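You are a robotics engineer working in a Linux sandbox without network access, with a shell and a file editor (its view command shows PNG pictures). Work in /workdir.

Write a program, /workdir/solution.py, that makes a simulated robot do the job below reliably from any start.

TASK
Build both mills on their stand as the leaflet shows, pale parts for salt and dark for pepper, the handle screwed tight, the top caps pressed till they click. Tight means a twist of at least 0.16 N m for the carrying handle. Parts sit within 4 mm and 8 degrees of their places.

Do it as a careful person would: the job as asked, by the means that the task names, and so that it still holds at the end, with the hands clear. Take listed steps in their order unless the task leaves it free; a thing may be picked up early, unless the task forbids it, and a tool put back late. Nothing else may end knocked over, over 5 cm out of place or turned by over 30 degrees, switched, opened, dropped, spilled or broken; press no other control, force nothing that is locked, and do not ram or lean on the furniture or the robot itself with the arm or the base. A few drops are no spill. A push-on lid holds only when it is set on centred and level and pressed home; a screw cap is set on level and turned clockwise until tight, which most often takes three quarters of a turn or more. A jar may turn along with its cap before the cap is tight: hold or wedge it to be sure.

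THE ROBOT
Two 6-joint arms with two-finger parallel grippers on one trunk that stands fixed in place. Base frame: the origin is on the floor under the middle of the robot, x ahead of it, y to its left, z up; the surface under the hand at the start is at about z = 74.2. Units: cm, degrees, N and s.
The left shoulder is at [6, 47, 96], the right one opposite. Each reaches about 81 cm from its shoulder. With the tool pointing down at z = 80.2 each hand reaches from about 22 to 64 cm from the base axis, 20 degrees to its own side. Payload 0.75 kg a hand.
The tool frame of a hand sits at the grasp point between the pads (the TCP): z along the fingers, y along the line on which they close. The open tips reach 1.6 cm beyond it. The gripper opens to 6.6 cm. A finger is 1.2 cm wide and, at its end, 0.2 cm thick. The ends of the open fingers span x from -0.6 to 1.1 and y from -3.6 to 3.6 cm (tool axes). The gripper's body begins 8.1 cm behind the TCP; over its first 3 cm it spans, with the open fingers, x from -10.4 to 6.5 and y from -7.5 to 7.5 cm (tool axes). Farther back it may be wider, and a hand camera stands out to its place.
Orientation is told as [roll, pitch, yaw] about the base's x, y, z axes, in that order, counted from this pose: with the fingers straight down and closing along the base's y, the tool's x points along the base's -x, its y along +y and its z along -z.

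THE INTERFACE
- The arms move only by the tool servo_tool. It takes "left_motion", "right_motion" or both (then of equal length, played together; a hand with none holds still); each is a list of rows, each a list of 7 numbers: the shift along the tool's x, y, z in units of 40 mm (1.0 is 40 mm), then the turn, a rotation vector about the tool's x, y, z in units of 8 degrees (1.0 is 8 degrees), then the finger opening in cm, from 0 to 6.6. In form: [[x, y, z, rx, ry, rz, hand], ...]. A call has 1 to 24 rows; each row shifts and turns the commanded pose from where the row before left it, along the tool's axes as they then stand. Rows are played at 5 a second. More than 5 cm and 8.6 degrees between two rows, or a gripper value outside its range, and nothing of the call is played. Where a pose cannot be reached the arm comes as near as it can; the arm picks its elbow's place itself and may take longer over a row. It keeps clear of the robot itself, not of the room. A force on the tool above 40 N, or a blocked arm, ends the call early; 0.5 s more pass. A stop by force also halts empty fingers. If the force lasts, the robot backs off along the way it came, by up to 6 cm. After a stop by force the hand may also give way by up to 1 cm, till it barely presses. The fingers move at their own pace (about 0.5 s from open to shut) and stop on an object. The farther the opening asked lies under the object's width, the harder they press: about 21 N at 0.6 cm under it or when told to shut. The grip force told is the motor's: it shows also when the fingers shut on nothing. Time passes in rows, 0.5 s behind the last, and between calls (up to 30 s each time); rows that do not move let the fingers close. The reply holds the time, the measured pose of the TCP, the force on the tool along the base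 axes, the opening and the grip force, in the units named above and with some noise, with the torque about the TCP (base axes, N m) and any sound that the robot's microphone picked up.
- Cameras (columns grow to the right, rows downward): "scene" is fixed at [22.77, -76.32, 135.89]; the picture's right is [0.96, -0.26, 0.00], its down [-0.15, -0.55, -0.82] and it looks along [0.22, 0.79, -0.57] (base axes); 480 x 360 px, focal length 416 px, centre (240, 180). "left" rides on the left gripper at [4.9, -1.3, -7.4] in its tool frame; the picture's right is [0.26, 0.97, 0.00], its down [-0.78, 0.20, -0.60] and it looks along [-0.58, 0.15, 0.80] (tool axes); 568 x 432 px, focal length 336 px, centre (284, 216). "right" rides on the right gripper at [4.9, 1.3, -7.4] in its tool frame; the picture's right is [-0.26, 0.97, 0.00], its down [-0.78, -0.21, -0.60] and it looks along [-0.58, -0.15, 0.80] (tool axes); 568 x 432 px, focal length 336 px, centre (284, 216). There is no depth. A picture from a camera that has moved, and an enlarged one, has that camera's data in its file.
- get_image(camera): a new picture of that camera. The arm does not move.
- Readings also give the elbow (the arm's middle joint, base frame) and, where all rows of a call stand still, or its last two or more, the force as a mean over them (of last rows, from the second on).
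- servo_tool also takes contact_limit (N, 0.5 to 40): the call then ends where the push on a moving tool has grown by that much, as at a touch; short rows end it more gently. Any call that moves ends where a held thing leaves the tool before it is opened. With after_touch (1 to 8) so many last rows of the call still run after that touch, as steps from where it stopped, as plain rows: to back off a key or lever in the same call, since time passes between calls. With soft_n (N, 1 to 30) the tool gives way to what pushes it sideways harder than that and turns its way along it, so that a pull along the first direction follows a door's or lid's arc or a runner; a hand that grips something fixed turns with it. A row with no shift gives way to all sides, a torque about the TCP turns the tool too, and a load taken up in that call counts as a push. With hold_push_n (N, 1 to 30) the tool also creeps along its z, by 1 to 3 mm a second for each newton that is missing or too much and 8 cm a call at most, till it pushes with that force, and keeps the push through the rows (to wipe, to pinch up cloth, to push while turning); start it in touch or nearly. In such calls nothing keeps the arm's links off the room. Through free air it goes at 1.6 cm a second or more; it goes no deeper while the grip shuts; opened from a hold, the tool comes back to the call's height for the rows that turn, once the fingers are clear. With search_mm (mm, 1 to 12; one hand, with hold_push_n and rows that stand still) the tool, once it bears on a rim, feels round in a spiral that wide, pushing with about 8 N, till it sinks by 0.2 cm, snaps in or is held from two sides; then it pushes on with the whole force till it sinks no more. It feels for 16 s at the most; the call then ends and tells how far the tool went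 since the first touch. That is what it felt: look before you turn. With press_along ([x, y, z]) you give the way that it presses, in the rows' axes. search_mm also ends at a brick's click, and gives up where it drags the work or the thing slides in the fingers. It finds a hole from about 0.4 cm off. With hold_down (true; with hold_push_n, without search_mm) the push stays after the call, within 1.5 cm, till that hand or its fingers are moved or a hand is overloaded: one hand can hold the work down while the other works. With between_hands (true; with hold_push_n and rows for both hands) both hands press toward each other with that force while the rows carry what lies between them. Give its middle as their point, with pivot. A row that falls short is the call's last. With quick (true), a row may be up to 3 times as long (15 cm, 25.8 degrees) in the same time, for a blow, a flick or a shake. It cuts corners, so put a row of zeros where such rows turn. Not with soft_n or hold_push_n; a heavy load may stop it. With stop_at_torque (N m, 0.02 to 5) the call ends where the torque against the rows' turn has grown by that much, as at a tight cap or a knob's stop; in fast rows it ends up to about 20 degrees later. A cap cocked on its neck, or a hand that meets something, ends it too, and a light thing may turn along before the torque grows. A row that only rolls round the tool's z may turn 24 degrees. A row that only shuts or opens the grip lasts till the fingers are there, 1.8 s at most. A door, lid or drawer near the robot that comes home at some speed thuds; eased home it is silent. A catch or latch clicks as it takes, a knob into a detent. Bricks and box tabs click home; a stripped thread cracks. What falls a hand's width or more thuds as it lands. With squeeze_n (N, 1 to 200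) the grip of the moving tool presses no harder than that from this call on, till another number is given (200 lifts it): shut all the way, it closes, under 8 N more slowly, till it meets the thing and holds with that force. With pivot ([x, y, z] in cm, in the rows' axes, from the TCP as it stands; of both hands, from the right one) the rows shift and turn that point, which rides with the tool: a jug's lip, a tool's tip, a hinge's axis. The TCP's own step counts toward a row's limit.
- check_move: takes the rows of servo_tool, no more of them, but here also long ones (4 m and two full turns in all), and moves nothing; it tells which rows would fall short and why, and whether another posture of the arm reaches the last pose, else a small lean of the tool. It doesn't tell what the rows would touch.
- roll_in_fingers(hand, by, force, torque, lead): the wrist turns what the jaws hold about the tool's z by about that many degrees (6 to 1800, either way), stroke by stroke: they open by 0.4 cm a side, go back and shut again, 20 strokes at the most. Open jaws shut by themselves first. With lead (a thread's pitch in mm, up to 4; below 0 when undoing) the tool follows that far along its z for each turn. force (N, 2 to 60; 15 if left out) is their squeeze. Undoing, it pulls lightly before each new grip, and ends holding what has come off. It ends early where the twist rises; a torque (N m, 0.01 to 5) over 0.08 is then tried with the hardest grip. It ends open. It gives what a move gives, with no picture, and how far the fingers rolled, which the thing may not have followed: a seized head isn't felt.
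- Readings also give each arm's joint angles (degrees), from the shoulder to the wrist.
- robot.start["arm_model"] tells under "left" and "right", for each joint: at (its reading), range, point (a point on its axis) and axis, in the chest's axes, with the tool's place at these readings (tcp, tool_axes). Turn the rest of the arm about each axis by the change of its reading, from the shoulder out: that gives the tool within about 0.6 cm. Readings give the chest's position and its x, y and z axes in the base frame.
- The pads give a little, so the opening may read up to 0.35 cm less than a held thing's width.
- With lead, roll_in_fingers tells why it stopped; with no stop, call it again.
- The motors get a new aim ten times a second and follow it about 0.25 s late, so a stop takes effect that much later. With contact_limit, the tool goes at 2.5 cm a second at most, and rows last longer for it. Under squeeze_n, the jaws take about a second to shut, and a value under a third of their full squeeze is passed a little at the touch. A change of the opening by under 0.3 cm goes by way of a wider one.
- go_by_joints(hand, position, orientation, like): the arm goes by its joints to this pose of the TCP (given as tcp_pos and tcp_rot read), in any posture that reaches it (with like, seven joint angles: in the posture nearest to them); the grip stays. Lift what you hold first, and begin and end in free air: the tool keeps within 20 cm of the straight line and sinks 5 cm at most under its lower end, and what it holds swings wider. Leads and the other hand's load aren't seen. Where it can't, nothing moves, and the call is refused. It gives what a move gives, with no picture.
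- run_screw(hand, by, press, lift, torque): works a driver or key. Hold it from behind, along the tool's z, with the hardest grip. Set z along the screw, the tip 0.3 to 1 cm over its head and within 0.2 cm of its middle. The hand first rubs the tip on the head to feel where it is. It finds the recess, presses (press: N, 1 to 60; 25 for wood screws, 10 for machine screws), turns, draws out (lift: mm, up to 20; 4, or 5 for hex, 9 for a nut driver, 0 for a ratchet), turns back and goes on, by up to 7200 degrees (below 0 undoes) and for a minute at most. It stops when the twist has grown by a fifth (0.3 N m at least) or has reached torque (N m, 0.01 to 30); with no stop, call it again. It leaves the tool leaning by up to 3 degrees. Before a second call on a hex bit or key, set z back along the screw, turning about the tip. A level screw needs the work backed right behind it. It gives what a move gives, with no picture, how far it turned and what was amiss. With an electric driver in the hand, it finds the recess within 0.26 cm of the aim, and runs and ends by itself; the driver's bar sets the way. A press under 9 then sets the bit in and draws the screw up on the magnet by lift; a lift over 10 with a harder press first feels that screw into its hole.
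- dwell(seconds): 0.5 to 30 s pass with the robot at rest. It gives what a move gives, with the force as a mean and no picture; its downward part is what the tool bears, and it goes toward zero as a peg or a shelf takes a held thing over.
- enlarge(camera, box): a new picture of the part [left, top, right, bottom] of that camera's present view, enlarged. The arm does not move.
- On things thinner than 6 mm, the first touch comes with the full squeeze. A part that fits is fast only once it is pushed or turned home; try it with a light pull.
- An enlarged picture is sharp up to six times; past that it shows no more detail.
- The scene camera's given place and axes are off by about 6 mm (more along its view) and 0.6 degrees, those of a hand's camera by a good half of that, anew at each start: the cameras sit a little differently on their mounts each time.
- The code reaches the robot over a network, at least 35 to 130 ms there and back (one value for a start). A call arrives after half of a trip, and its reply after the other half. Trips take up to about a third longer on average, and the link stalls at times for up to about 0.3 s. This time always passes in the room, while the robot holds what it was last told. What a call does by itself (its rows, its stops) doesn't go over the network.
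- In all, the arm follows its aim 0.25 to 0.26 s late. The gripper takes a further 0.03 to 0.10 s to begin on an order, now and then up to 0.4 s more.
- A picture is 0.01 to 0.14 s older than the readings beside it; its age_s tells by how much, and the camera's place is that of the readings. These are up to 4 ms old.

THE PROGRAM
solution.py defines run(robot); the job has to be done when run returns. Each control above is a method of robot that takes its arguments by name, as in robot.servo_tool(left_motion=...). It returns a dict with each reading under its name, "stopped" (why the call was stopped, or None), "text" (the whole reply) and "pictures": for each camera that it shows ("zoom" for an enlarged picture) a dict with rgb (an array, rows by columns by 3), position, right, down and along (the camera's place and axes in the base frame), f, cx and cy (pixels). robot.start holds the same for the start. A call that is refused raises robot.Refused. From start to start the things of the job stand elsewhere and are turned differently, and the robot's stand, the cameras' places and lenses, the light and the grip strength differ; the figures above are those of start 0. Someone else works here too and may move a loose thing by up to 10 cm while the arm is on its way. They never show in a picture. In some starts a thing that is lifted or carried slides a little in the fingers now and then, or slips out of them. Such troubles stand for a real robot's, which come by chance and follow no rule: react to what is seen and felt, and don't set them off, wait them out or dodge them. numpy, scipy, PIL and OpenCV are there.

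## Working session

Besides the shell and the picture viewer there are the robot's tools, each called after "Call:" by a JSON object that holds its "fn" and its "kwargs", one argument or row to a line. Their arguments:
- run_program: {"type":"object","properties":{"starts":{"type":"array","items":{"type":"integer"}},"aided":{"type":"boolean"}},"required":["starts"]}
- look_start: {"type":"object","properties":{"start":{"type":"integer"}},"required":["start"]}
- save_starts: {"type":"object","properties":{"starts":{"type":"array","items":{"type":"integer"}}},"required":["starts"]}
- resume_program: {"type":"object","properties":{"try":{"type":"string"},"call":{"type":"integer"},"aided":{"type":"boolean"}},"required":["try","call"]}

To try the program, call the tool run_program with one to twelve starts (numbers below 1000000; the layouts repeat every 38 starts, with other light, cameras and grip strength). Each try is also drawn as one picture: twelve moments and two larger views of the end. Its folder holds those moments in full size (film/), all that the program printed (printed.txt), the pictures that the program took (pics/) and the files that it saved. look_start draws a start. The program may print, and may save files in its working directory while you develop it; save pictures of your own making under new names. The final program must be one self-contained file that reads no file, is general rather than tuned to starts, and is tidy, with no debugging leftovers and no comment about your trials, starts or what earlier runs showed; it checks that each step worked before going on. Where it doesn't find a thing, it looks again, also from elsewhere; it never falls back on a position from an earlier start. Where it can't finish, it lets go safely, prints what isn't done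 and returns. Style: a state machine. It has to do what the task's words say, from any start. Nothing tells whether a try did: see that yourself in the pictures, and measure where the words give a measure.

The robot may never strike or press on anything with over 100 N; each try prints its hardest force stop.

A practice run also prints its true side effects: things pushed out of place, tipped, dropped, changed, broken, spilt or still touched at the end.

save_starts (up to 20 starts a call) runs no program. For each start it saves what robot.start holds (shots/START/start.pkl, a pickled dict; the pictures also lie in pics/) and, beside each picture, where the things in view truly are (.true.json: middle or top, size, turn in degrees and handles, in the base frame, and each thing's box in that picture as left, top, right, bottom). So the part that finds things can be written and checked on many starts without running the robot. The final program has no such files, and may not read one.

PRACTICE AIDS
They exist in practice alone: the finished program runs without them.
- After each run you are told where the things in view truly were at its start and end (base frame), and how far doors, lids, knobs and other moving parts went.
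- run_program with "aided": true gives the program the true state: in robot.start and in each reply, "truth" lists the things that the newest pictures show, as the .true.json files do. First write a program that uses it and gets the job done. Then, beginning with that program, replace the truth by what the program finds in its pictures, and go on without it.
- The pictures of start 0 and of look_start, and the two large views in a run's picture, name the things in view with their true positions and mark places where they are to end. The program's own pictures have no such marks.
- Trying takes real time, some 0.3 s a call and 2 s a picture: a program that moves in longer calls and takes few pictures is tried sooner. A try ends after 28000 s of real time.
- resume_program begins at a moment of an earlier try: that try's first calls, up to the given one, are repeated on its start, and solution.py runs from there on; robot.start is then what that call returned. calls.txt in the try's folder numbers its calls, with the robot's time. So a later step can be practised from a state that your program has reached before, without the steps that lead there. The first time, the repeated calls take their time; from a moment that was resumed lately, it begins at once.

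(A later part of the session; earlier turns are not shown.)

```bash
cd /workdir && wc -l src/*.py && cat src/j_job.py
```

```text
   73 src/a_base.py
  183 src/b_shapes.py
  335 src/c_vision.py
   67 src/d_kin.py
  299 src/e_arm.py
  150 src/f_plan.py
   98 src/g_find.py
  189 src/h_kit.py
  116 src/i_survey.py
  426 src/j_job.py
 1936 total


# --------------------------------------------------------------------------------------
# The job: a state machine in which each state returns the next one
# --------------------------------------------------------------------------------------

PATIENCE = 7
FASTENED = ("handle", "cap")
STATIONS, TIGHT, MOST_TURNING = 9, 0.17, 3000


class Job:
    def __init__(self, robot):
        self.rig, self.kit = Rig(robot), Kit()
        self.belief, self.arms = self.rig.belief, self.rig.arms
        self.arm, self.part, self.goal, self.grip, self.facing = self.arms[0], None, None, None, None
        self.gates, self.misses, self.watched_from = [], 0, []
        self.headings, self.twists, self.turned = [], [], 0.0
        self.errands, self.fast, self.refuted = None, set(), []
        self.troubles, self.surveyed = 0, False
        self.belief.loosen(self.kit.stand, doubt(self.kit.stand))

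    def run(self):
        state = self.survey
        while state:
            state = self.advance(state)

    def advance(self, state):
        try:
            return state()
        except Trouble as trouble:
            print(f"Trouble in '{state.__name__}': {trouble}")
            self.troubles, self.surveyed = self.troubles + 1, False
            if self.part and state in (self.choose, self.approach, self.grasp):
                self.refuted.append(copy(self.part))
            return self.recover if self.troubles < PATIENCE + 4 else self.report

    # ---- Moving ----

    @property
    def obstacles(self):
        return self.kit.obstacles(self.arm.held)

    def go(self, arm, pose):
        goal = arm.posture_for(pose, 5.0)
        way = goal is not None and route(arm, goal, self.obstacles, self.rig.other(arm).room())
        if not way:
            raise Trouble(f"the {arm.side} arm has no free way")
        self.rig.play(arm, way)

    def park(self, arm):
        home = Pose([24, 33 * arm.sign, TABLE + 30], leaning(-38 * arm.sign, 15))
        if norm(arm.tool.pose.p - home.p) > 3:
            arm.opening = OPEN
            self.go(arm, home)

    def park_both(self):
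        for arm in (self.rig.other(self.arm), self.arm)[::(-1) ** self.troubles]:
            self.park(arm)

    def upright(self, base):
        """The tool's pose that holds the part upright with its base at a point."""
        return Pose(base, self.facing) @ self.part.local.inv()

    def bring_to(self, base, touching=False):
        """Take the held part straight to a point, in stages that each start from where it really got."""
        start = self.part.pose.p
        count = int(norm(base - start) / 3.0) + 1
        for k in range(count):
            self.rig.play(self.arm, line(self.arm, self.upright(start + (base - start) * (k + 1) / count), 0.4), touching)

    def swing_to(self, heading, height, touching=False):
        """Take the tool round the handle's axis."""
        arm = self.arm
        grip = arm.held.local.inv() if arm.held else self.grip
        now = bearing(arm.tool.pose.R @ grip.R[0])
        poses = [Pose(self.goal.point + UP * height, turn_z(h)) @ grip
                 for h in np.linspace(now, heading, int(abs(heading - now) / (4 if touching else 7)) + 2)[1:]]
        self.rig.play(arm, postures_for(arm, poses), touching)
        return poses[-1]

    def attach(self, thing, parent, covariance):
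        thing.local, thing.parent = parent.pose.inv() @ thing.pose if parent else thing.pose, parent
        self.belief.loosen(thing, covariance, keep=0)

    def let_go(self, opening):
        arm, held = self.arm, self.arm.held
        arm.held = None
        if held:
            self.attach(held, self.kit.stand if self.goal.step else None, deviations(0.1, 0.15, 1.0, 0.01))
        self.rig.grip(arm, opening)

    # ---- Seeing ----

    def views(self, focus, size):
        """Pictures from the working hand, and enlarged ones from each other camera that can see a point."""
        others = [self.rig.other(self.arm).camera, self.rig.scene]
        return [self.rig.look(self.arm.camera)] + [self.rig.look(camera, focus, size) for camera in others if self.rig.sees(camera, focus)]

    def observe(self, pictures, subjects):
        """Fit the belief to pictures, with ever more doubt till they bear the subjects out; how well they do."""
        things, saved, best = self.kit.things, self.belief.saved(), (-np.inf,)
        for scale in (1, 3, 8):
            self.belief.restore(saved)
            for thing in subjects:
                self.belief.loosen(thing, scale ** 2 * doubt(thing))
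            for arm in self.arms:
                self.belief.loosen(arm.tool, (scale - 1) ** 2 * DRIFT_DOUBT)
            self.belief.fit(pictures, things)
            of_things = [support(pictures, [thing], things) for thing in subjects]
            shares = of_things + [support([picture], subjects, things, CLEAR) for picture in pictures]
            worth = np.mean(shares) + min(shares) - 0.1 * np.log(scale)
            if worth > best[0]:
                best = (worth, min(of_things), self.belief.saved())
            if min(shares) >= CLEAR:
                break
        self.belief.restore(best[2])
        for picture in pictures:
            picture.pose = picture.camera.pose
        return best[1]

    def confirm(self, pictures):
        """Make sure that the part is where it is believed to be."""
        if self.observe(pictures, [self.part]) < PRESENT - 0.02 * self.troubles:
            raise Trouble(f"the {self.part.kind} is not seen where it should be")

    def watch(self, focus):
        """Bring the idle hand's camera to where it sees a point across the other view of it."""
        worker, arm = self.arm, self.rig.other(self.arm)
        busy = np.vstack([worker.spheres(), worker.spheres()[:-LINKS] - np.r_[UP * (self.part.pose.p - self.goal.point), 0]])
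        overhead = self.part.kind == "handle"
        other_eye = (self.rig.scene if overhead else worker.camera).pose.p
        screens = self.kit.obstacles(self.part, *self.goal.near)
        choices = []
        for change, slope, distance in product(range(-60, 61, 15), (15, 28, 42), (22, 29)):
            heading = bearing(focus - arm.kinematics.shoulder) + change
            pose = viewing(arm, focus, heading, slope, distance)
            q = arm.posture_for(pose)
            if q is None:
                continue
            spheres, sight = arm.spheres(q), sight_line(focus, pose.out(arm.camera.local.p))
            if gaps(spheres, self.obstacles).min() < 2 or arm_gap(spheres, busy) < 4:
                continue
            free = min(gaps(sight, screens).min(), arm_gap(sight[1:], worker.spheres()) + 1)
            across = abs(np.sin(np.radians(abs(heading - bearing(focus - other_eye)) - 10)))
            hiding = overhead and arm_gap(sight_line(focus, other_eye), spheres) < 1.5
            tried = any(abs(heading - earlier) < 25 for earlier in self.watched_from)
            choices.append((3 * across + 0.6 * min(free, 2.5) - 0.03 * distance - abs(slope - 25) / 40 - abs(change) / 120
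                            - 2 * hiding - 3 * tried, heading, pose))
        for _, heading, pose in sorted(choices, key=lambda choice: -choice[0])[:6]:
            way = route(arm, arm.posture_for(pose), self.obstacles, worker.room())
            if way:
                self.watched_from.append(heading)
                return self.rig.play(arm, way)

    # ---- States ----

    def survey(self):
        """Look over the table from many places, from other ones after trouble, and find the kit."""
        rig, kit = self.rig, self.kit
        self.park_both()
        if self.troubles >= PATIENCE:
            return self.report
        aside = min(self.troubles, 1) * turn_z(140 * self.troubles)[0]
        pictures = [rig.look(rig.scene, [x, y, TABLE + 3] + aside, 14) for x, y in TILES]
        known, kit.surroundings = kit.surroundings.places, Surroundings()
        try:
            for arm in self.arms:
                for x, y, heading, slope in VIEWS:
                    pose = viewing(arm, [x, y * arm.sign, TABLE] + 3 * aside, (heading + 12 * aside[0]) * arm.sign, slope, 38)
                    if arm.posture_for(pose, 5.0) is not None:
                        self.go(arm, pose)
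                        pictures.append(rig.look(arm.camera))
                self.park(arm)
            survey = Survey(rig, kit, pictures)
            survey.find_fingers()
            survey.find_stand()
            survey.find_parts(self.part, 12 * (1 + self.troubles // 3), self.refuted)
            known = np.vstack([known, [thing.pose.p[:2] for thing in kit.things]])
        finally:
            kit.surroundings = Surroundings(known)
        self.errands, self.surveyed = None, True
        return self.choose

    def choose(self):
        """Settle which part is taken next, by which hand and how."""
        kit = self.kit
        if not kit.todo:
            return self.finish
        if not self.surveyed or self.troubles >= PATIENCE:
            return self.survey
        step, part = kit.todo[0], kit.part_for(kit.todo[0])
        self.part = part
        if part is None:
            raise Trouble(f"no {step.kind} is found")
        if self.errands is None:
            self.errands = kit.errands(self.arms)
        for kit.surroundings.rim in Surroundings.RIMS:
            plans = [kit.plan(self.arms, thing, kit.free_spots(thing)) for thing, due in self.errands.items() if due == step]
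            plans = [plan for plan in plans + [kit.plan_step(self.arms)] if plan.cost < np.inf]
            if plans:
                _, self.part, self.goal, self.arm, self.grip, self.facing = plans[0]
                return self.approach
        raise Trouble(f"no hand can take the {step.kind}")

    def grasp_pose(self):
        return Pose(self.part.pose.p, self.facing) @ self.grip

    def approach(self):
        """Come up to the part, and see at two distances that it is still there."""
        arm, part, planned = self.arm, self.part, self.part.pose.p
        self.park(self.rig.other(arm))
        arm.opening = opening_for(part.kind)
        self.go(arm, backed(self.grasp_pose(), 6.5))
        for distance in (2.5, None):
            self.confirm([self.rig.look(arm.camera)])
            if norm(part.pose.p - planned) > 0.6:
                return self.withdraw
            if distance:
                self.rig.play(arm, line(arm, backed(self.grasp_pose(), distance)))
        return self.inspect if self.is_done() else self.grasp

    def withdraw(self):
        """Draw back from a part that is not where the grip was planned."""
        self.troubles, self.errands = self.troubles + 1, None
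        self.rig.play(self.arm, line(self.arm, backed(self.arm.tool.pose, 3)))
        return self.choose

    def grasp(self):
        arm, part, pose = self.arm, self.part, self.grasp_pose()
        self.rig.rest()
        self.rig.play(arm, line(arm, pose))
        self.rig.settle(arm, pose, HANDLING[part.kind].contact, across=0.15, height=0.12)
        self.rig.grip(arm, 0)
        width = grip_width(part.kind)
        if abs(arm.width + 0.15 - width) > min(0.6, width / 2):
            raise Trouble(f"the fingers shut to {arm.width:.1f} cm on the {part.kind}")
        threaded, lift = self.goal.step and self.kit.is_threaded(part, self.goal.step), lift_for(part)
        part.local, part.parent = Pose(part.pose.p, self.facing), None
        self.attach(part, arm.tool, np.diag(np.r_[0.15, 0.06, 0.15, np.radians([1.0, 2.0, 1.0])] ** 2))
        part.local.p[1] = 0
        arm.held, arm.held_width, self.rig.heard = part, arm.width, ""
        self.gates, self.misses = HANDLING[part.kind].gates[bool(threaded):] if self.goal.step else [], 0
        if threaded:
            self.facing = turn_z(bearing(self.facing[:, 0]))
            return self.align if self.gates else self.lower
        self.rig.play(arm, line(arm, lifted(arm.tool.pose, lift)))
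        return self.carry

    def carry(self):
        part, goal = self.part, self.goal
        cost, frame = self.kit.placing(self.arm, part, part.local.inv(), goal)
        if cost == np.inf:
            cost, frame = self.kit.placing(self.arm, part, self.grip, goal)
        self.facing = frame.R
        self.go(self.arm, self.upright(goal.point + UP * (goal.rise + 0.8)))
        if self.gates:
            return self.align
        self.confirm(self.views(part.middle, 8))
        return self.lower

    def gate(self):
        """The thing that forms the next narrow place, and the middle of that place."""
        return self.kit.guide(self.goal.step, self.gates[0]), self.kit.gate_point(self.goal.step, self.gates[0])

    def align(self):
        """Hold the part just above the next narrow place, and centre it by sight."""
        arm, part, play = self.arm, self.part, self.gates[0].play
        guide, point = self.gate()
        self.bring_to(point + UP * 1.6)
        if not self.misses:
            self.watched_from = []
        if self.misses != 1:
            self.watch(point + UP)
        for thing in self.goal.near:
            self.belief.loosen(thing, doubt(thing))
        for _ in range(4):
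            before = self.gate()[1] - part.pose.p
            if self.observe(self.views(self.gate()[1] + UP, 4.5), [part, guide]) < PRESENT - 0.03 * (self.misses + self.troubles):
                return self.missed("is not seen clearly")
            change = norm(self.gate()[1] - part.pose.p - before)
            self.rig.rest()
            self.rig.settle(arm, self.upright(self.gate()[1] + UP * 0.5), part.local.p, across=play)
            if change < 0.15 + play:
                break
        return self.thread

    def missed(self, how):
        self.misses += 1
        if self.misses > 4:
            self.bring_to(self.gate()[1] + UP * 2)
            raise Trouble(f"the {self.part.kind} {how}")
        return self.align

    def thread(self):
        """Lower the part through the narrow place, and check that it has passed."""
        part, (guide, point) = self.part, self.gate()
        self.bring_to(point - UP * min(1.1, point[2] - self.goal.point[2] + 0.4), touching=True)
        if self.goal.point[2] + 1.5 < part.pose.p[2] < point[2] - 0.28:
            self.observe(self.views(point, 4.5), [part])
        off = part.pose.p - self.gate()[1]
        if off[2] > -0.28 or norm(off[:2]) > self.gates[0].play + 0.6:
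            return self.missed("does not go on")
        self.gates, self.misses = self.gates[1:], 0
        return self.align if self.gates else self.lower

    def lower(self):
        part, seat = self.part, self.goal.point
        guide = self.goal.step and self.kit.guide(self.goal.step, HANDLING[part.kind].gates[-1])
        if guide:
            seat = self.kit.seat(self.goal.step) if guide is self.kit.stand else guide.pose.out(UP * (seat[2] - guide.pose.p[2]))
            self.goal = self.goal._replace(point=seat)
        if part.pose.p[2] > seat[2] + 1.5:
            self.bring_to(seat + UP)
        if guide and part.kind in FASTENED:
            return self.engage if part.kind == "handle" else self.press
        if part.pose.p[2] > seat[2] + 0.15:
            self.bring_to(seat - UP * 0.3, touching=True)
        return self.release

    def engage(self):
        """Give the handle its first part turn on the stud."""
        self.park(self.rig.other(self.arm))
        low, high = sweep(self.arm, self.goal.point, self.grip, self.obstacles, opening_for("handle"))
        if high - low < 25:
            raise Trouble("there is no room to turn the handle")
        self.headings, self.twists = np.linspace(high, low, STATIONS + 1), []
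        self.swing_to(low, 0.1, touching=True)
        return self.regrip

    def regrip(self):
        """Swing back for the next stroke. The first runs with open fingers, to learn the joints' own friction."""
        self.let_go(opening_for("handle"))
        self.belief.loosen(self.kit.stand, doubt(self.kit.stand))
        self.confirm([self.rig.look(self.arm.camera)])
        self.goal = self.kit.seat_goal(self.goal.step)
        self.rig.rest()
        self.rig.settle(self.arm, self.swing_to(self.headings[0], 0.25), PAD, across=0.15, height=0.3)
        if self.twists:
            self.rig.grip(self.arm, 0)
            if self.arm.width < grip_width("handle") - 0.8:
                raise Trouble("the fingers missed the handle")
        return self.screw

    def screw(self):
        """One clockwise stroke; at each station the twist is compared with what it was there in the earlier strokes."""
        twists, extra = [], []
        for k, heading in enumerate(self.headings[1:]):
            self.swing_to(heading, -0.05, touching=True)
            twists.append(self.rig.reply[self.arm.side + "_ft_torque"][2])
            if self.twists:
                self.turned += self.headings[k] - heading
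                extra.append(twists[k] - np.median([stroke[k] for stroke in self.twists]))
            if self.turned > 400 and sum(extra[-3:]) > 3 * TIGHT and sum(twist > TIGHT for twist in extra[-3:]) > 1:
                self.fast.add(self.goal.step)
                self.belief.loosen(self.part, deviations(0, 0.3, 0, 0))
                return self.release
        if self.turned > MOST_TURNING:
            self.turned = 0.0
            raise Trouble("the handle turns without getting tight")
        self.twists.append(twists)
        return self.regrip

    def press(self):
        """Push the cap down, harder each time, till it clicks."""
        for depth in (0.4, 0.8, 1.2, 1.6):
            if "snap" not in self.rig.heard:
                self.bring_to(self.goal.point - UP * depth, touching=True)
        self.rig.rest()
        if "snap" in self.rig.heard:
            self.fast.add(self.goal.step)
        return self.release

    def release(self):
        arm, pose = self.arm, self.arm.tool.pose
        self.let_go(opening_for(self.part.kind))
        self.rig.play(arm, line(arm, backed(pose, 4)))
        return self.inspect

    def is_done(self):
        step = self.goal.step
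        return step and self.kit.is_seated(self.part, step) and (step.kind not in FASTENED or step in self.fast)

    def inspect(self):
        """See that the part is where it belongs before it counts as done."""
        part, step = self.part, self.goal.step
        self.confirm(self.views(part.middle, 8))
        if not step:
            self.errands = {thing: due for thing, due in (self.errands or {}).items() if thing is not part}
        elif self.is_done():
            if not part.parent:
                self.attach(part, self.kit.stand, doubt(part))
            self.kit.mount(part)
            self.troubles, self.part = 0, None
        else:
            raise Trouble(f"the {part.kind} is not home")
        return self.choose

    def recover(self):
        """Set down or let go whatever is held, and draw back."""
        arm, part = self.arm, self.part
        self.rig.rest()
        on_its_way = arm.held and not (self.goal.step and self.kit.is_threaded(part, self.goal.step))
        if on_its_way and arm.holds() and self.troubles < PATIENCE + 2:
            goals = self.kit.free_spots(part)
            costs = [self.kit.placing(arm, part, part.local.inv(), goal)[0] + k for k, goal in enumerate(goals)]
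            if min(costs, default=np.inf) < np.inf:
                self.goal, self.gates = goals[int(np.argmin(costs))], []
                return self.carry
        if arm.held or arm.opening == 0:
            self.let_go(opening_for(part.kind))
        if part and part.distance(arm.tool.pose.p[None]) < 3:
            self.rig.play(arm, line(arm, backed(arm.tool.pose, 4)))
        return self.survey if self.kit.todo else self.finish

    def finish(self):
        self.park_both()
        return self.report

    def report(self):
        left = [f"{step.mill} {step.kind}" if step.mill else step.kind for step in self.kit.todo]
        print("Not done: " + ", ".join(left) if left else "Both mills are built, the handle is tight and the caps have clicked.")


def run(robot):
    Job(robot).run()
```

```bash
cd /workdir && cat src/a_base.py src/e_arm.py
```

```text
from collections import Counter, namedtuple
from copy import copy
from itertools import product

import cv2
import numpy as np
from scipy.spatial.distance import cdist
from scipy.spatial.transform import Rotation

UP = np.array([0.0, 0.0, 1.0])
TABLE = 74.15

norm = np.linalg.norm


class Trouble(Exception):
    """A step did not go as it should."""


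def unit(v):
    return v / np.maximum(norm(v, axis=-1, keepdims=True), 1e-9)


def turn(rotvec):
    return cv2.Rodrigues(np.asarray(rotvec, float))[0]


def rotvec(R):
    return Rotation.from_matrix(R).as_rotvec()


def turn_z(degrees):
    return turn(UP * np.radians(degrees))


def swing(a, b):
    """The shortest rotation vector that takes direction a to direction b."""
    axis = np.cross(a, b)
    return unit(axis) * np.arctan2(norm(axis), a @ b)


class Pose:
    """A rigid placement: rotation matrix R and origin p."""

    def __init__(self, p=(0, 0, 0), R=None):
        self.p = np.array(p, float)
        self.R = np.eye(3) if R is None else np.array(R, float)

    def __matmul__(self, other):
        return Pose(self.p + self.R @ other.p, self.R @ other.R)

    def inv(self):
        return Pose(-self.R.T @ self.p, self.R.T)

    def out(self, points):
        return np.asarray(points, float) @ self.R.T + self.p

    def into(self, points):
        return (np.asarray(points, float) - self.p) @ self.R

    def moved(self, step):
        """Shifted by step[:3] and turned about its origin by step[3:], in outer axes."""
        return Pose(self.p + step[:3], turn(step[3:]) @ self.R if len(step) > 3 else self.R)

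    def minus(self, other):
        return np.r_[self.p - other.p, rotvec(self.R @ other.R.T)]

    def towards(self, other, share):
        return self.moved(other.minus(self) * share)

    @property
    def axis(self):
        return self.R[:, 2]


# --------------------------------------------------------------------------------------
# The robot: its shape, its soft joints and its cameras
# --------------------------------------------------------------------------------------

OPEN = 6.6


def frustum(front, back):
    """Corners of a body between two rectangles (z, x from, x to, y from, y to) in tool axes."""
    return np.array([(x, y, z) for z, x0, x1, y0, y1 in (front, back) for x in (x0, x1) for y in (y0, y1)])


def filled(corners, largest):
    """Spheres (x, y, z, radius) that fill such a body."""
    spheres, length, depth = [], corners[0, 2] - corners[4, 2], 0.0
    while depth < length:
        low, high = (corners[i] + (corners[i + 4] - corners[i]) * depth / length for i in (0, 3))
        radius = np.clip((high - low)[:2].min() / 2, 0.15, largest)
        inset = np.clip(depth, 0.8 * radius, length - 0.8 * radius)
        xs, ys = (np.linspace(a + 0.8 * radius, b - 0.8 * radius, max(int(np.ceil((b - a) / (1.7 * radius) - 0.2)), 1))
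                  for a, b in zip(low[:2], high[:2]))
        spheres += [(x, y, corners[0, 2] - inset, radius) for x in xs for y in ys]
        depth = inset + max(1.4 * radius, 0.4) if inset < length - 0.8 * radius else length
    return np.array(spheres)


def arm_gap(spheres, others):
    """The least distance between two sets of spheres."""
    return (cdist(spheres[:, :3], others[:, :3]) - spheres[:, 3:] - others[:, 3]).min()


def sight_line(focus, eye):
    steps = np.arange(3, norm(eye - focus), 1.5)[:, None]
    return np.c_[focus + steps * unit(eye - focus), 0 * steps]


FINGER = [frustum((1.6, -0.15, 1.0, 0.0, 0.22), (-4.6, -2.4, 2.4, 0.1, 2.8)),
          frustum((-4.6, -2.9, 2.9, -0.1, 3.3), (-7.0, -3.0, 3.0, -0.1, 3.8))]
BODY = [frustum((-7.0, -3.7, 3.3, -7.8, 7.8), (-10.7, -4.2, 3.3, -7.8, 7.8)),
        frustum((-9.4, -11.5, -6.3, -2.9, 2.9), (-13.8, -11.5, -6.3, -2.9, 2.9)),
        frustum((-10.7, -6.3, -3.0, -1.6, 1.6), (-13.5, -6.3, -3.0, -1.6, 1.6)),
        frustum((-10.7, -3.3, 3.3, -3.3, 3.3), (-23.0, -3.3, 3.3, -3.3, 3.3))]
FINGER_SPHERES = np.vstack([filled(FINGER[0], 0.8), filled(FINGER[1], 1.2)])
BODY_SPHERES = np.vstack([filled(piece, size) for piece, size in zip(BODY, (1.3, 1.4, 1.4, 3.9))])
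LINK_RADIUS, LENS_RADIUS = 4.0, 1.5
FINGERS, LINKS = 2 * len(FINGER_SPHERES), 14

FRICTION = np.radians([0.1, 0.95, 0.3, 0.06, 0.15, 0.02])
OFFSET_DOUBT = np.diag(np.radians([1.0, 1.0, 1.2, 3.0, 3.0, 3.0]) ** 2)
DRIFT_DOUBT = deviations(0.08, 0.08, 0.2, 0.2)
MOUNT_DOUBT = deviations(0.27, 0.38, 0.35, 0.35)


class Offsets:
    def __init__(self, angles):
        self.angles = angles

    def moved(self, step):
        return Offsets(self.angles + step)


class Joints(Frame):
    """The tool's pose from the joint readings q and their unknown offsets."""

    def __init__(self, kinematics, q):
        super().__init__(Offsets(np.zeros(6)))
        self.kinematics, self.q = kinematics, q

    @property
    def pose(self):
        return self.kinematics.pose(self.q + self.local.angles)

    def twists(self):
        _, points, axes = self.kinematics.chain(self.q + self.local.angles)
        return np.c_[np.cross(points, axes), axes].T


def camera_pose(data):
    u, _, v = np.linalg.svd(np.c_[data["right"], data["down"], data["along"]])
    return Pose(data["position"], u @ v)


class Arm:
    """One arm. Postures are true joint angles; `aim` is what its motors were last told."""

    def __init__(self, side, start, belief):
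        self.side, self.belief, self.sign = side, belief, 1 if side == "left" else -1
        self.kinematics = Kinematics(start["arm_model"][side], np.array(start["chest position"]))
        self.joints = Joints(self.kinematics, self.kinematics.angles(start[side + "_joint angles"]))
        self.tool = Frame(parent=self.joints)
        self.opening, self.held, self.held_width = OPEN, None, 0.0
        belief.loosen(self.joints, OFFSET_DOUBT)
        belief.loosen(self.tool, DRIFT_DOUBT)
        self.read(start)
        self.aim = self.joints.q.copy()
        self.camera = Frame(self.tool.pose.inv() @ camera_pose(start["pictures"][side]), self.tool)
        belief.loosen(self.camera, MOUNT_DOUBT)

    def read(self, reply):
        q = self.kinematics.angles(reply[self.side + "_joint angles"])
        q += np.linalg.pinv(self.kinematics.jacobian(q)[:3]) @ (reply[self.side + "_tcp_pos"] - self.kinematics.pose(q).p)
        keep = np.exp(-max(norm(q - self.joints.q) - 0.005, 0) / 0.8)
        self.tool.local = Pose().towards(self.tool.local, keep)
        self.belief.loosen(self.tool, DRIFT_DOUBT * (1 - keep ** 2), keep)
        self.joints.q, self.width = q, reply[self.side + "_width"]

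    def holds(self):
        return self.held is not None and self.width > 0.6 * self.held_width

    @property
    def posture(self):
        return self.joints.q + self.joints.local.angles

    def posture_for(self, pose, margin=9.0):
        """The posture that puts the tool at a pose, or None if it is within `margin` degrees of a limit or a straight joint."""
        q = self.kinematics.solve(pose @ self.tool.local.inv())
        if q is None:
            return None
        read = np.degrees(q - self.joints.local.angles)
        room = np.r_[read - np.degrees(self.kinematics.low), (np.degrees(self.kinematics.high) - read) * [1, 3, 1, 1, 1, 1],
                     read[4], read[2] - 17, (170 - abs(read[3])) / 2]
        return q if room.min() > margin else None

    def spheres(self, q=None, width=None):
        """The room that the arm takes: finger spheres first."""
        tool, points, _ = self.kinematics.chain(self.posture if q is None else q)
        finger = FINGER_SPHERES + [0, (self.width if width is None else width) / 2, 0, 0]
        lens = np.r_[self.camera.local.p + [0.3, 0, -0.8], LENS_RADIUS]
        hand = np.vstack([finger, finger * [1, -1, 1, 1], lens, BODY_SPHERES])
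        hand[:, :3] = (tool @ self.tool.local).out(hand[:, :3])
        links = np.vstack([np.linspace(points[i], points[i + 1], LINKS // 2 + 1)[1:] for i in (1, 2)])
        return np.vstack([hand, np.c_[links, np.full(len(links), LINK_RADIUS)]])

    def load(self, q):
        """The room that the held thing takes."""
        return self.held.spheres(self.kinematics.pose(q) @ self.tool.local @ self.held.local) if self.held else np.zeros((0, 4))

    def room(self):
        """The room that the arm and its load take now."""
        return np.vstack([self.spheres(), self.load(self.posture)])

    def cover(self, picture):
        """Mark where this arm is in a picture's way."""
        tool, points, _ = self.kinematics.chain(self.posture)
        own = picture.camera is self.camera
        doubt = np.sqrt(np.trace(self.belief.spread(self.tool, picture.camera, tool.p)) / 3)
        pieces = [(piece + [0, self.width / 2, 0]) * [1, side, 1] for piece in FINGER for side in (1, -1)]
        if not own:
            pieces += BODY + [frustum((1.2, -1.2, 1.2, -1.2, 1.2), (-1.2, -1.2, 1.2, -1.2, 1.2)) + self.camera.local.p + [0.3, 0, -0.8]]
            box = frustum((1, -1, 1, -1, 1), (-1, -1, 1, -1, 1)) * LINK_RADIUS * 0.75
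            for i in (1, 2):
                picture.cover(np.vstack([points[i] + box, points[i + 1] + box]), 0)
        for piece in pieces:
            picture.cover(self.tool.pose.out(piece), 0.03 + min(doubt, 0.5))

    def sag(self, q):
        """How far the shoulder's aim must lie above its reading to carry the arm."""
        reach = norm((self.kinematics.pose(q).p - self.kinematics.shoulder)[:2])
        return np.radians([0, -0.026 * (reach - 33), 0, 0, 0, 0])

    def rows(self, postures):
        """Rows that lead through the postures, each joint aimed past its friction."""
        last, rows = self.joints.q, []
        lag = self.aim - last - self.sag(last)
        command = self.kinematics.pose(self.aim)
        self.sliding = np.zeros(6)
        for q in np.array(postures) - self.joints.local.angles:
            way, urge = np.sign(q - last), np.minimum(np.abs(q - last) / np.radians(0.06), 1)
            lag = lag + urge * (way * np.clip(way * lag, FRICTION, FRICTION + np.radians(0.8)) - lag)
            self.sliding = np.where(urge == 1, way, self.sliding)
            self.aim, last = q + self.sag(q) + lag, q
            target = self.kinematics.pose(self.aim)
            count = int(max(norm(target.p - command.p) / 4.6, np.degrees(norm(target.minus(command)[3:])) / 8)) + 1
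            for k in range(count):
                step = command.towards(target, 1 / (count - k))
                rows.append([*(command.into(step.p) / 4).tolist(), *(np.degrees(rotvec(command.R.T @ step.R)) / 8).tolist(), self.opening])
                command = step
        return rows

    def anchor(self, before):
        """A joint that has just slid trails its aim by its friction: keep the reckoned aim in step with that."""
        q = self.joints.q
        slid = (q - before) * self.sliding > np.radians(0.2)
        trust = min(0.3 + 2 * norm(q - before), 0.7)
        self.aim = self.aim + trust * slid * (q + self.sag(q) + self.sliding * FRICTION - self.aim)


def eased(arm, stops, pace):
    """Postures through the stops, about `pace` cm apart at the tool and closer at both ends."""
    poses = [arm.kinematics.pose(q) for q in stops]
    moves = np.array([b.minus(a) for a, b in zip(poses, poses[1:])])
    sizes = np.max([norm(moves[:, :3], axis=1), np.degrees(norm(moves[:, 3:], axis=1)) / 2.2,
                    np.degrees(np.abs(np.diff(stops, axis=0)).max(1)) / 4], axis=0) + 1e-6
    count = int(sizes.sum() / pace) + 1
    share = np.linspace(0, 1, count + 1 + (count > 2))[1:]
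    along = sizes.sum() * (share + (3 * share ** 2 - 2 * share ** 3 - share) * 0.4)
    return list(np.transpose([np.interp(along, np.r_[0, sizes.cumsum()], angles) for angles in np.transpose(stops)]))


class Rig:
    """The robot as a whole, and what is believed about it."""

    def __init__(self, robot):
        self.robot, self.belief = robot, Belief()
        self.arms = [Arm(side, robot.start, self.belief) for side in ("left", "right")]
        self.scene = Frame(camera_pose(robot.start["pictures"]["scene"]))
        self.belief.loosen(self.scene, deviations(0.7, 0.7, 0.6, 0.6))
        self.cameras = {self.scene: "scene", **{arm.camera: arm.side for arm in self.arms}}
        self.lenses, self.reply, self.heard = robot.start["pictures"], robot.start, ""

    def call(self, control, **arguments):
        try:
            reply = getattr(self.robot, control)(**arguments)
        except self.robot.Refused as refusal:
            raise Trouble(f"{control} was refused: {refusal}") from refusal
        self.heard += str(reply.get("heard") or "")
        return reply

    def other(self, arm):
        return self.arms[arm is self.arms[0]]

    def note(self, reply):
        self.reply = reply
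        for arm in self.arms:
            arm.read(reply)
        return reply

    def rest(self, seconds=0.5):
        return self.note(self.call("dwell", seconds=seconds))

    def play(self, arm, postures, touching=False):
        """Move an arm through postures, and make sure that it follows."""
        for leg in np.array_split(postures, (len(postures) + 21) // 22):
            before, rows = arm.joints.q, arm.rows(leg)
            for k in range(0, len(rows), 24):
                self.servo(arm, rows[k:k + 24])
            miss = arm.joints.pose.minus(arm.kinematics.pose(leg[-1]))
            if norm(miss[:3]) > 2.2 or np.degrees(norm(miss[3:])) > 5:
                arm.aim = arm.joints.q + arm.sag(arm.joints.q)
                raise Trouble(f"the {arm.side} arm falls short of its aim")
            if not touching:
                arm.anchor(before)

    def servo(self, arm, rows):
        stopped = self.note(self.call("servo_tool", **{arm.side + "_motion": rows}))["stopped"]
        if stopped:
            arm.aim = arm.joints.q.copy()
            if "left the tool" in stopped:
                arm.held_width = np.inf
            raise Trouble(stopped)
        if arm.held and not arm.holds():
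            raise Trouble(f"the {arm.held.kind} slipped out")

    def grip(self, arm, opening):
        arm.opening = float(opening)
        self.servo(arm, [[0.0] * 6 + [arm.opening]] * 3)

    def settle(self, arm, goal, point=np.zeros(3), across=0.1, height=0.2, tries=5):
        """Nudge the tool till a point of it lies within these distances of where `goal` puts it."""
        for attempt in range(tries + 1):
            tool = arm.tool.pose
            miss = np.r_[goal.out(point) - tool.out(point), goal.minus(tool)[3:]]
            done = norm(miss[:2]) < across and abs(miss[2]) < height and np.degrees(norm(miss[3:5])) < 1.0
            if done or attempt == tries:
                return done
            twists = arm.joints.twists()
            moves = np.vstack([twists[:3] + np.cross(twists[3:].T, tool.out(point)).T, twists[3:]])
            care = 1 / np.r_[across, across, height, np.radians([1.0, 1.0, 3.0])]
            reluctance = np.diag(1 / np.radians([2.0, 0.7, 1.2, 6.0, 3.0, 6.0]))
            step = np.linalg.lstsq(np.vstack([moves * care[:, None], reluctance]), np.r_[miss * care, np.zeros(6)], rcond=None)[0]
            self.play(arm, [arm.posture + step / 2, arm.posture + step])

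    def sees(self, camera, point):
        """Whether a point lies in a camera's field, with no other arm in between."""
        lens, q = self.lenses[self.cameras[camera]], camera.pose.into(point)
        sight = sight_line(point, camera.pose.p)
        return (np.abs(q[:2]) * lens["f"] < 0.9 * q[2] * np.array([lens["cx"], lens["cy"]])).all() and all(
            arm_gap(sight, arm.spheres()[FINGERS:]) > 0 for arm in self.arms if arm.camera is not camera)

    def look(self, camera, focus=None, size=0.0):
        """A new picture; with a focus, enlarged to show about `size` cm to each side of that point."""
        name = self.cameras[camera]
        whole = self.lenses[name]
        frame = np.array(np.shape(whole["rgb"])[1::-1])
        half = frame / 2
        if focus is not None:
            q = camera.pose.into(focus)
            half = half * np.clip(size * whole["f"] / q[2] / half[1], 1 / 6, 1)
        if half[0] > 0.45 * frame[0]:
            data = self.call("get_image", camera=name)["pictures"][name]
        else:
            middle = np.clip(np.array([whole["cx"], whole["cy"]]) + whole["f"] * q[:2] / q[2], half, frame - half)
            data = self.call("enlarge", camera=name, box=np.r_[middle - half, middle + half].tolist())["pictures"]["zoom"]
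        picture = Picture(data, camera, self.reply)
        for arm in self.arms:
            arm.cover(picture)
        return picture
```

```bash
cd /workdir && cat src/h_kit.py src/i_survey.py
```

```text
# --------------------------------------------------------------------------------------
# The kit: what goes where, and how it is best taken there
# --------------------------------------------------------------------------------------

Handling = namedtuple("Handling", "seat contact heights depth gates")
Gate = namedtuple("Gate", "kind height play")
Step = namedtuple("Step", "kind mill")
Goal = namedtuple("Goal", "point rise near step")
Plan = namedtuple("Plan", "cost part goal arm grip facing")

# seat: the part's base above the stand's underside; contact, heights, depth: where the fingers take it;
# gates: the narrow places that its base passes on the way down.
ROD_TIP = SHAPES["spindle"].height
HANDLING = {
    "handle": Handling(STAND_TOP, PAD, (15.0,), 0.0, [Gate("stand", 4.0, 0.1)]),
    "foot": Handling(SEAT_FLOOR, FINGERTIP, (0.75,), 0.1, [Gate("stand", STAND_TOP, 0.1)]),
    "spindle": Handling(2.05, FINGERTIP, (10.0, 7.0), 0.4, [Gate("foot", 1.3, 0.1)]),
    "spring": Handling(4.4, FINGERTIP, (0.4, 0.8), 0.1, [Gate("spindle", ROD_TIP, 0.1)]),
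    "ring": Handling(2.05, FINGERTIP, (1.5,), 0.1, [Gate("spindle", ROD_TIP, 0.5), Gate("foot", 1.8, 0.1)]),
    "barrel": Handling(3.45, FINGERTIP, (4.2,), 0.3, [Gate("spindle", ROD_TIP, 0.5), Gate("ring", 2.8, 0.1)]),
    "collar": Handling(9.85, FINGERTIP, (0.65,), 0.1, [Gate("spindle", ROD_TIP, 0.1), Gate("barrel", 7.0, 0.1)]),
    "head": Handling(11.45, FINGERTIP, (0.6,), 0.2, [Gate("spindle", ROD_TIP, 0.1)]),
    "cap": Handling(14.65, FINGERTIP, (0.4,), 0.1, [Gate("spindle", ROD_TIP, 0.1)]),
}
MILLS = {"salt": -SEAT_X, "pepper": SEAT_X, None: 0.0}
STEPS = [Step("handle", None)] + [Step(kind, mill) for kind in list(HANDLING)[1:] for mill in ("salt", "pepper")]
PALE_OR_DARK = ("spindle", "ring", "head")
EASY = 5.0


def grip_width(kind):
    return SHAPES[kind].width_at(HANDLING[kind].heights[0] + 0.3)


def opening_for(kind):
    return min(grip_width(kind) + 2.2, OPEN)


def grip_for(part, lean, height):
    """How the fingers take a part; if it lies, they reach as far round it as the table lets them."""
    if part.tilt > 45:
        return hold(lean, FINGERNAIL, height, min(part.pose.out(UP * height)[2] - TABLE - 0.3, 1.2))
    return hold(lean, HANDLING[part.kind].contact, height, HANDLING[part.kind].depth)


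def lift_for(part):
    return 3.2 + 1.5 * (part.pose.p[2] > TABLE + 0.3)


class Kit:
    """Where the stand, the rack and the parts are, and which steps are left."""

    def __init__(self):
        self.stand, self.racks, self.loose, self.built = Thing("stand", Pose()), [], [], {}
        self.todo, self.surroundings = list(STEPS), Surroundings()

    @property
    def things(self):
        return [self.stand, *self.racks, *self.built.values(), *self.loose]

    def mill(self, step):
        return [self.stand] + [thing for done, thing in self.built.items() if done.mill == step.mill]

    def seat(self, step):
        return self.stand.pose.out([MILLS[step.mill], SEAT_Y, HANDLING[step.kind].seat])

    def guide(self, step, gate):
        return self.stand if gate.kind == "stand" else self.built[Step(gate.kind, step.mill)]

    def gate_point(self, step, gate):
        axis = [MILLS[step.mill], SEAT_Y] if gate.kind == "stand" else [0, 0]
        return self.guide(step, gate).pose.out([*axis, gate.height])

    def seat_goal(self, step):
        first = self.gate_point(step, HANDLING[step.kind].gates[0])
        return Goal(self.seat(step), first[2] + 1.5 - self.seat(step)[2], self.mill(step), step)

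    def is_seated(self, part, step):
        off = part.pose.p - self.seat(step)
        return norm(off[:2]) < 0.6 and -0.45 < off[2] < 0.3 and part.tilt < 6

    def is_threaded(self, part, step):
        """Whether a part is past the first narrow place on the way to its seat."""
        off = part.pose.p - self.gate_point(step, HANDLING[step.kind].gates[0])
        return part.kind == step.kind and norm(off[:2]) < 2.0 and off[2] < -0.28 and part.tilt < 35

    def part_for(self, step):
        parts = [thing for thing in self.loose if thing.kind == step.kind]
        needed = sum(other.kind == step.kind for other in self.todo) if step.kind in PALE_OR_DARK else 1
        threaded = [part for part in parts if self.is_threaded(part, step)]
        if threaded or len(parts) < needed:
            return threaded[0] if threaded else None
        if step.kind in PALE_OR_DARK:
            return (max if step.mill == "salt" else min)(parts, key=lambda part: part.shade)
        mirror = self.stand.pose.out([-MILLS[step.mill], SEAT_Y, 0])
        return min(parts, key=lambda part: norm((part.pose.p - self.seat(step))[:2]) - norm((part.pose.p - mirror)[:2]))

    def mount(self, part):
        self.loose.remove(part)
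        self.built[self.todo.pop(0)] = part

    def without(self, part):
        kit = copy(self)
        kit.loose = [thing for thing in self.loose if thing is not part]
        return kit

    def after_step(self):
        """The kit as it will be after the next step."""
        step = self.todo[0]
        later = self.without(self.part_for(step))
        later.built, later.todo = {**self.built, step: Thing(step.kind, Pose(self.seat(step)))}, self.todo[1:]
        return later

    def obstacles(self, *ignored):
        return [thing for thing in self.things if thing not in ignored] + [self.surroundings]

    def taking(self, arm, part, grip):
        """The cost of picking a part up with a grip, and its frame turned to suit the arm."""
        def poses(frame):
            return [frame @ grip, backed(frame @ grip, 3), backed(frame @ grip, 6.5), lifted(frame @ grip, lift_for(part) + 0.5)]
        base = Pose(part.pose.p, turn(swing(UP, part.pose.axis) * (part.tilt > 4)))
        near = [part] + (self.mill(self.todo[0]) if self.is_threaded(part, self.todo[0]) else [])
        return best_turn(arm, base, poses, self.obstacles(), near, opening_for(part.kind))

    def placing(self, arm, part, grip, goal):
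        """The cost of setting it down at a goal, and its frame there."""
        def poses(frame):
            return [frame @ grip, lifted(frame @ grip, goal.rise / 2), lifted(frame @ grip, goal.rise + 0.5), backed(frame @ grip, 4)]
        if goal.step == STEPS[0]:
            low, high = sweep(arm, goal.point, grip, self.obstacles(part), opening_for(part.kind))
            return (110 - (high - low)) / 15 if high - low > 35 else np.inf, Pose(goal.point, turn_z((low + high) / 2))
        return best_turn(arm, Pose(goal.point), poses, self.obstacles(part), goal.near, opening_for(part.kind))

    def plan(self, arms, part, goals, enough=0.0):
        """The cheapest way to take a part to one of the goals, or the first that costs less than `enough`."""
        handling, best = HANDLING[part.kind], Plan(np.inf, part, None, None, None, None)
        for lean, height, arm in product(sorted(range(10, 86, 5), key=lambda a: abs(a - 35)), handling.heights, arms):
            grip = grip_for(part, lean, height)
            taking, frame = self.taking(arm, part, grip)
            for goal in goals:
                across = arm.sign * (goal.point[1] - self.stand.pose.p[1]) < -3
                cost = taking + abs(lean - 35) / 100 + 1.5 * across + 0.3 * (height != handling.heights[0])
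                cost += self.placing(arm, part, grip, goal)[0] if cost < best.cost else 0
                if cost < best.cost:
                    best = Plan(cost, part, goal, arm, grip, frame.R)
            if best.cost < enough:
                break
        return best

    def plan_step(self, arms, enough=0.0):
        return self.plan(arms, self.part_for(self.todo[0]), [self.seat_goal(self.todo[0])], enough)

    def free_spots(self, part, count=4):
        """Goals on bare table between the robot and the stand, the roomiest first."""
        middle = self.stand.pose.p
        near = self.surroundings.places[:, 0].min() + 1
        spots = np.array([(x, middle[1] + y, TABLE) for x in np.arange(near, middle[0] - 6) for y in np.arange(-18, 19)])
        room = np.min([thing.distance(spots + UP) for thing in self.obstacles(part)[:-1]], axis=0) - part.shape.radius
        worth, goals = np.minimum(room, 5) + np.minimum(middle[0] - spots[:, 0], 14) / 5, []
        while len(goals) < count and (worth * (room > 1.2)).max() > 0:
            spot = spots[(worth * (room > 1.2)).argmax()]
            goals.append(Goal(spot, 3.0, [], None))
            worth[norm(spots - spot, axis=1) < 6] = 0
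        return goals

    def in_the_way(self, arms, part, limit):
        """The parts round a part without which it could be mounted at a cost under the limit."""
        near = [other for other in self.loose if other is not part and norm(other.pose.p - part.pose.p) < 18]
        return [other for other in near if self.without(other).plan(arms, part, [self.seat_goal(self.todo[0])], limit).cost < limit]

    def errands(self, arms):
        """Parts that are best set aside to ease a hard step, each with the step before which to do so."""
        errands, kits = {}, [self]
        while kits[-1].todo:
            kit = kits[-1]
            part = kit.part_for(kit.todo[0])
            direct = kit.plan_step(arms, EASY).cost if part and not kit.is_threaded(part, kit.todo[0]) else 0
            if direct > EASY:
                limit = min(direct - 2, 3 * EASY)
                options = [(earlier.plan(arms, thing, earlier.free_spots(thing, 2), 1.0).cost - 0.05 * k + (thing is not part),
                            thing, earlier.todo[0])
                           for thing in [part] + kit.in_the_way(arms, part, EASY) for k, earlier in enumerate(kits)]
                cost, thing, step = min(options, key=lambda option: option[0])
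                if cost < limit:
                    errands.setdefault(thing, step)
            kits.append(kit.after_step())
        return errands


# --------------------------------------------------------------------------------------
# Looking over the whole table
# --------------------------------------------------------------------------------------

PRESENT, CLEAR = 0.42, 0.52
TILES = [(x, y) for x in (36, 58) for y in (-20, 18)]
# Where a hand looks, from which way and how steeply: x, y, heading, slope (mirrored for the right hand).
VIEWS = ((40, 8, -45, 50), (35, 24, -75, 60), (50, 24, -90, 60), (45, 8, -90, 60), (33, 10, -15, 80),
         (40, 16, 30, 60), (50, 24, 60, 60), (58, 10, -25, 45))


def doubt(thing):
    """How far a thing may have strayed unnoticed from where it is believed to be."""
    if thing.kind not in HANDLING:
        return deviations(0.05, 0.01, 0.05, 0.2)
    if isinstance(thing.parent, Thing):
        return deviations(0.05, 0.03, 0.3, 0.01)
    if thing.parent:
        lever = np.eye(6)
        lever[:3, 3:] = np.cross(np.eye(3), thing.local.p - HANDLING[thing.kind].contact).T
        return lever @ np.diag(np.r_[0.12, 0.05, 0.12, np.radians([0.6, 1.5, 0.6])] ** 2) @ lever.T
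    if thing.tilt > 45:
        return deviations(0.15, 0.05, 1.0, 3.0)
    return deviations(0.15, 0.03, 2.0 if thing.kind == "head" else 0.2, 0.01)


class Survey:
    """Pictures from all round, in which the kit is found anew."""

    def __init__(self, rig, kit, pictures):
        self.rig, self.belief, self.kit, self.pictures = rig, rig.belief, kit, pictures

    def taken_by(self, camera):
        return [picture for picture in self.pictures if picture.camera is camera]

    def recall(self):
        """Fit each picture with the arms as they then stood; then aim each again with all that was learnt."""
        now = self.rig.reply
        for learning, picture in product((True, False), self.pictures):
            self.rig.note(picture.readings)
            saved = self.belief.saved()
            self.belief.fit([picture], self.kit.things)
            if not learning:
                self.belief.restore(saved)
        self.rig.note(now)

    def find_fingers(self):
        """Fit each hand's camera to its own dark fingers, the one thing that all its pictures share."""
        for arm in self.rig.arms:
            palest = np.max([picture.rgb for picture in self.taken_by(arm.camera)], axis=0)
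            outline = Picture(dict(self.rig.lenses[arm.side], rgb=np.clip(palest, 60, 110)), arm.camera)
            self.belief.fit([outline], [Thing("open fingers", Pose(), arm.tool)], coarse=(20.0, 12.0, 6.0))

    def find_stand(self):
        stand, overhead = self.kit.stand, self.taken_by(self.rig.scene)
        saved, fixed = self.belief.saved(), [stand, *self.kit.built.values()]
        for pictures in (None, overhead, self.pictures):
            if pictures:
                stand.local = search(pictures, "stand", standing(headings=range(-120, -59, 3)), STAND_AREA)[0].thing.pose
                self.belief.loosen(stand, deviations(1.5, 0.03, 0.1, 2.0), keep=0)
            else:
                self.belief.loosen(stand, 25 * doubt(stand))
            self.belief.fit(overhead, fixed)
            if support(overhead, [stand], fixed) > PRESENT:
                return
            self.belief.restore(saved)
        raise Trouble("the stand is not to be seen")

    def find_rack(self):
        spindles = [thing.pose.p for thing in self.kit.loose if thing.kind == "spindle"]
        if spindles and not self.kit.racks:
            rack = search(self.pictures, "rack", standing(headings=range(0, 180, 4)), around(spindles[0], 11), self.kit.things)[0].thing
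            self.belief.loosen(rack, 25 * doubt(rack))
            self.kit.racks.append(rack)
        for thing in self.kit.loose:
            if thing.kind in RACKED and thing.tilt < 4 and thing.pose.p[2] < TABLE + 1:
                base = np.r_[thing.pose.p[:2], TABLE + RACK_FLOOR]
                thing.local = Pose(base - UP * RACK_FLOOR * all(rack.distance(base[None]) > 0 for rack in self.kit.racks))

    def strays(self, lost, reach):
        """Where a part that was lost may have got to: on its side, on the stand, or part way to its seat."""
        step, things, area = self.kit.todo[0], self.kit.things, around(lost.middle, reach)
        finds = search(self.pictures, lost.kind, lying(lost.kind) + standing([STAND_TOP]), area, things)
        finds = [find for find in finds if find.thing.tilt > 45 or self.kit.stand.distance(find.thing.pose.p[None] - UP) < 0]
        goal = self.kit.seat_goal(step)
        if lost.kind == step.kind and norm((lost.pose.p - goal.point)[:2]) < 4:
            finds += [pinpoint(self.pictures, lost.kind, Pose(goal.point + UP * z), things) for z in np.arange(0, goal.rise, 0.15)]
        return finds

    def find_parts(self, lost, reach, refuted):
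        """Replace the loose parts by the best finds that have room beside each other."""
        kit, earlier = self.kit, self.kit.loose
        kit.loose, wanted = [], Counter(step.kind for step in kit.todo)
        for thing in earlier:
            self.belief.forget(thing)
        self.recall()
        finds = self.strays(lost, reach) if lost and lost.kind in wanted else []
        finds += [pinpoint(self.pictures, thing.kind, thing.pose, kit.things) for thing in earlier]
        for kind in wanted:
            finds += search(self.pictures, kind, standing((0.0, RACK_FLOOR) if kind in RACKED else (0.0,)), WORK_AREA, kit.things)

        def trust(find):
            return find.score / 2 ** sum(thing.kind == find.thing.kind and norm(thing.middle - find.thing.middle) < 1.5 for thing in refuted)

        for _, thing in sorted(finds, key=trust, reverse=True):
            if wanted[thing.kind] and has_room(thing, kit.loose if kit.is_threaded(thing, kit.todo[0]) else kit.things):
                wanted[thing.kind] -= 1
                kit.loose.append(thing)
        self.find_rack()
        for thing in kit.loose:
            self.belief.loosen(thing, 2 * doubt(thing) + deviations(0, 0.2, 5.0, 0) * kit.is_threaded(thing, kit.todo[0]))
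        self.recall()
        for thing in kit.loose:
            thing.shade = shade(self.pictures, thing)
```

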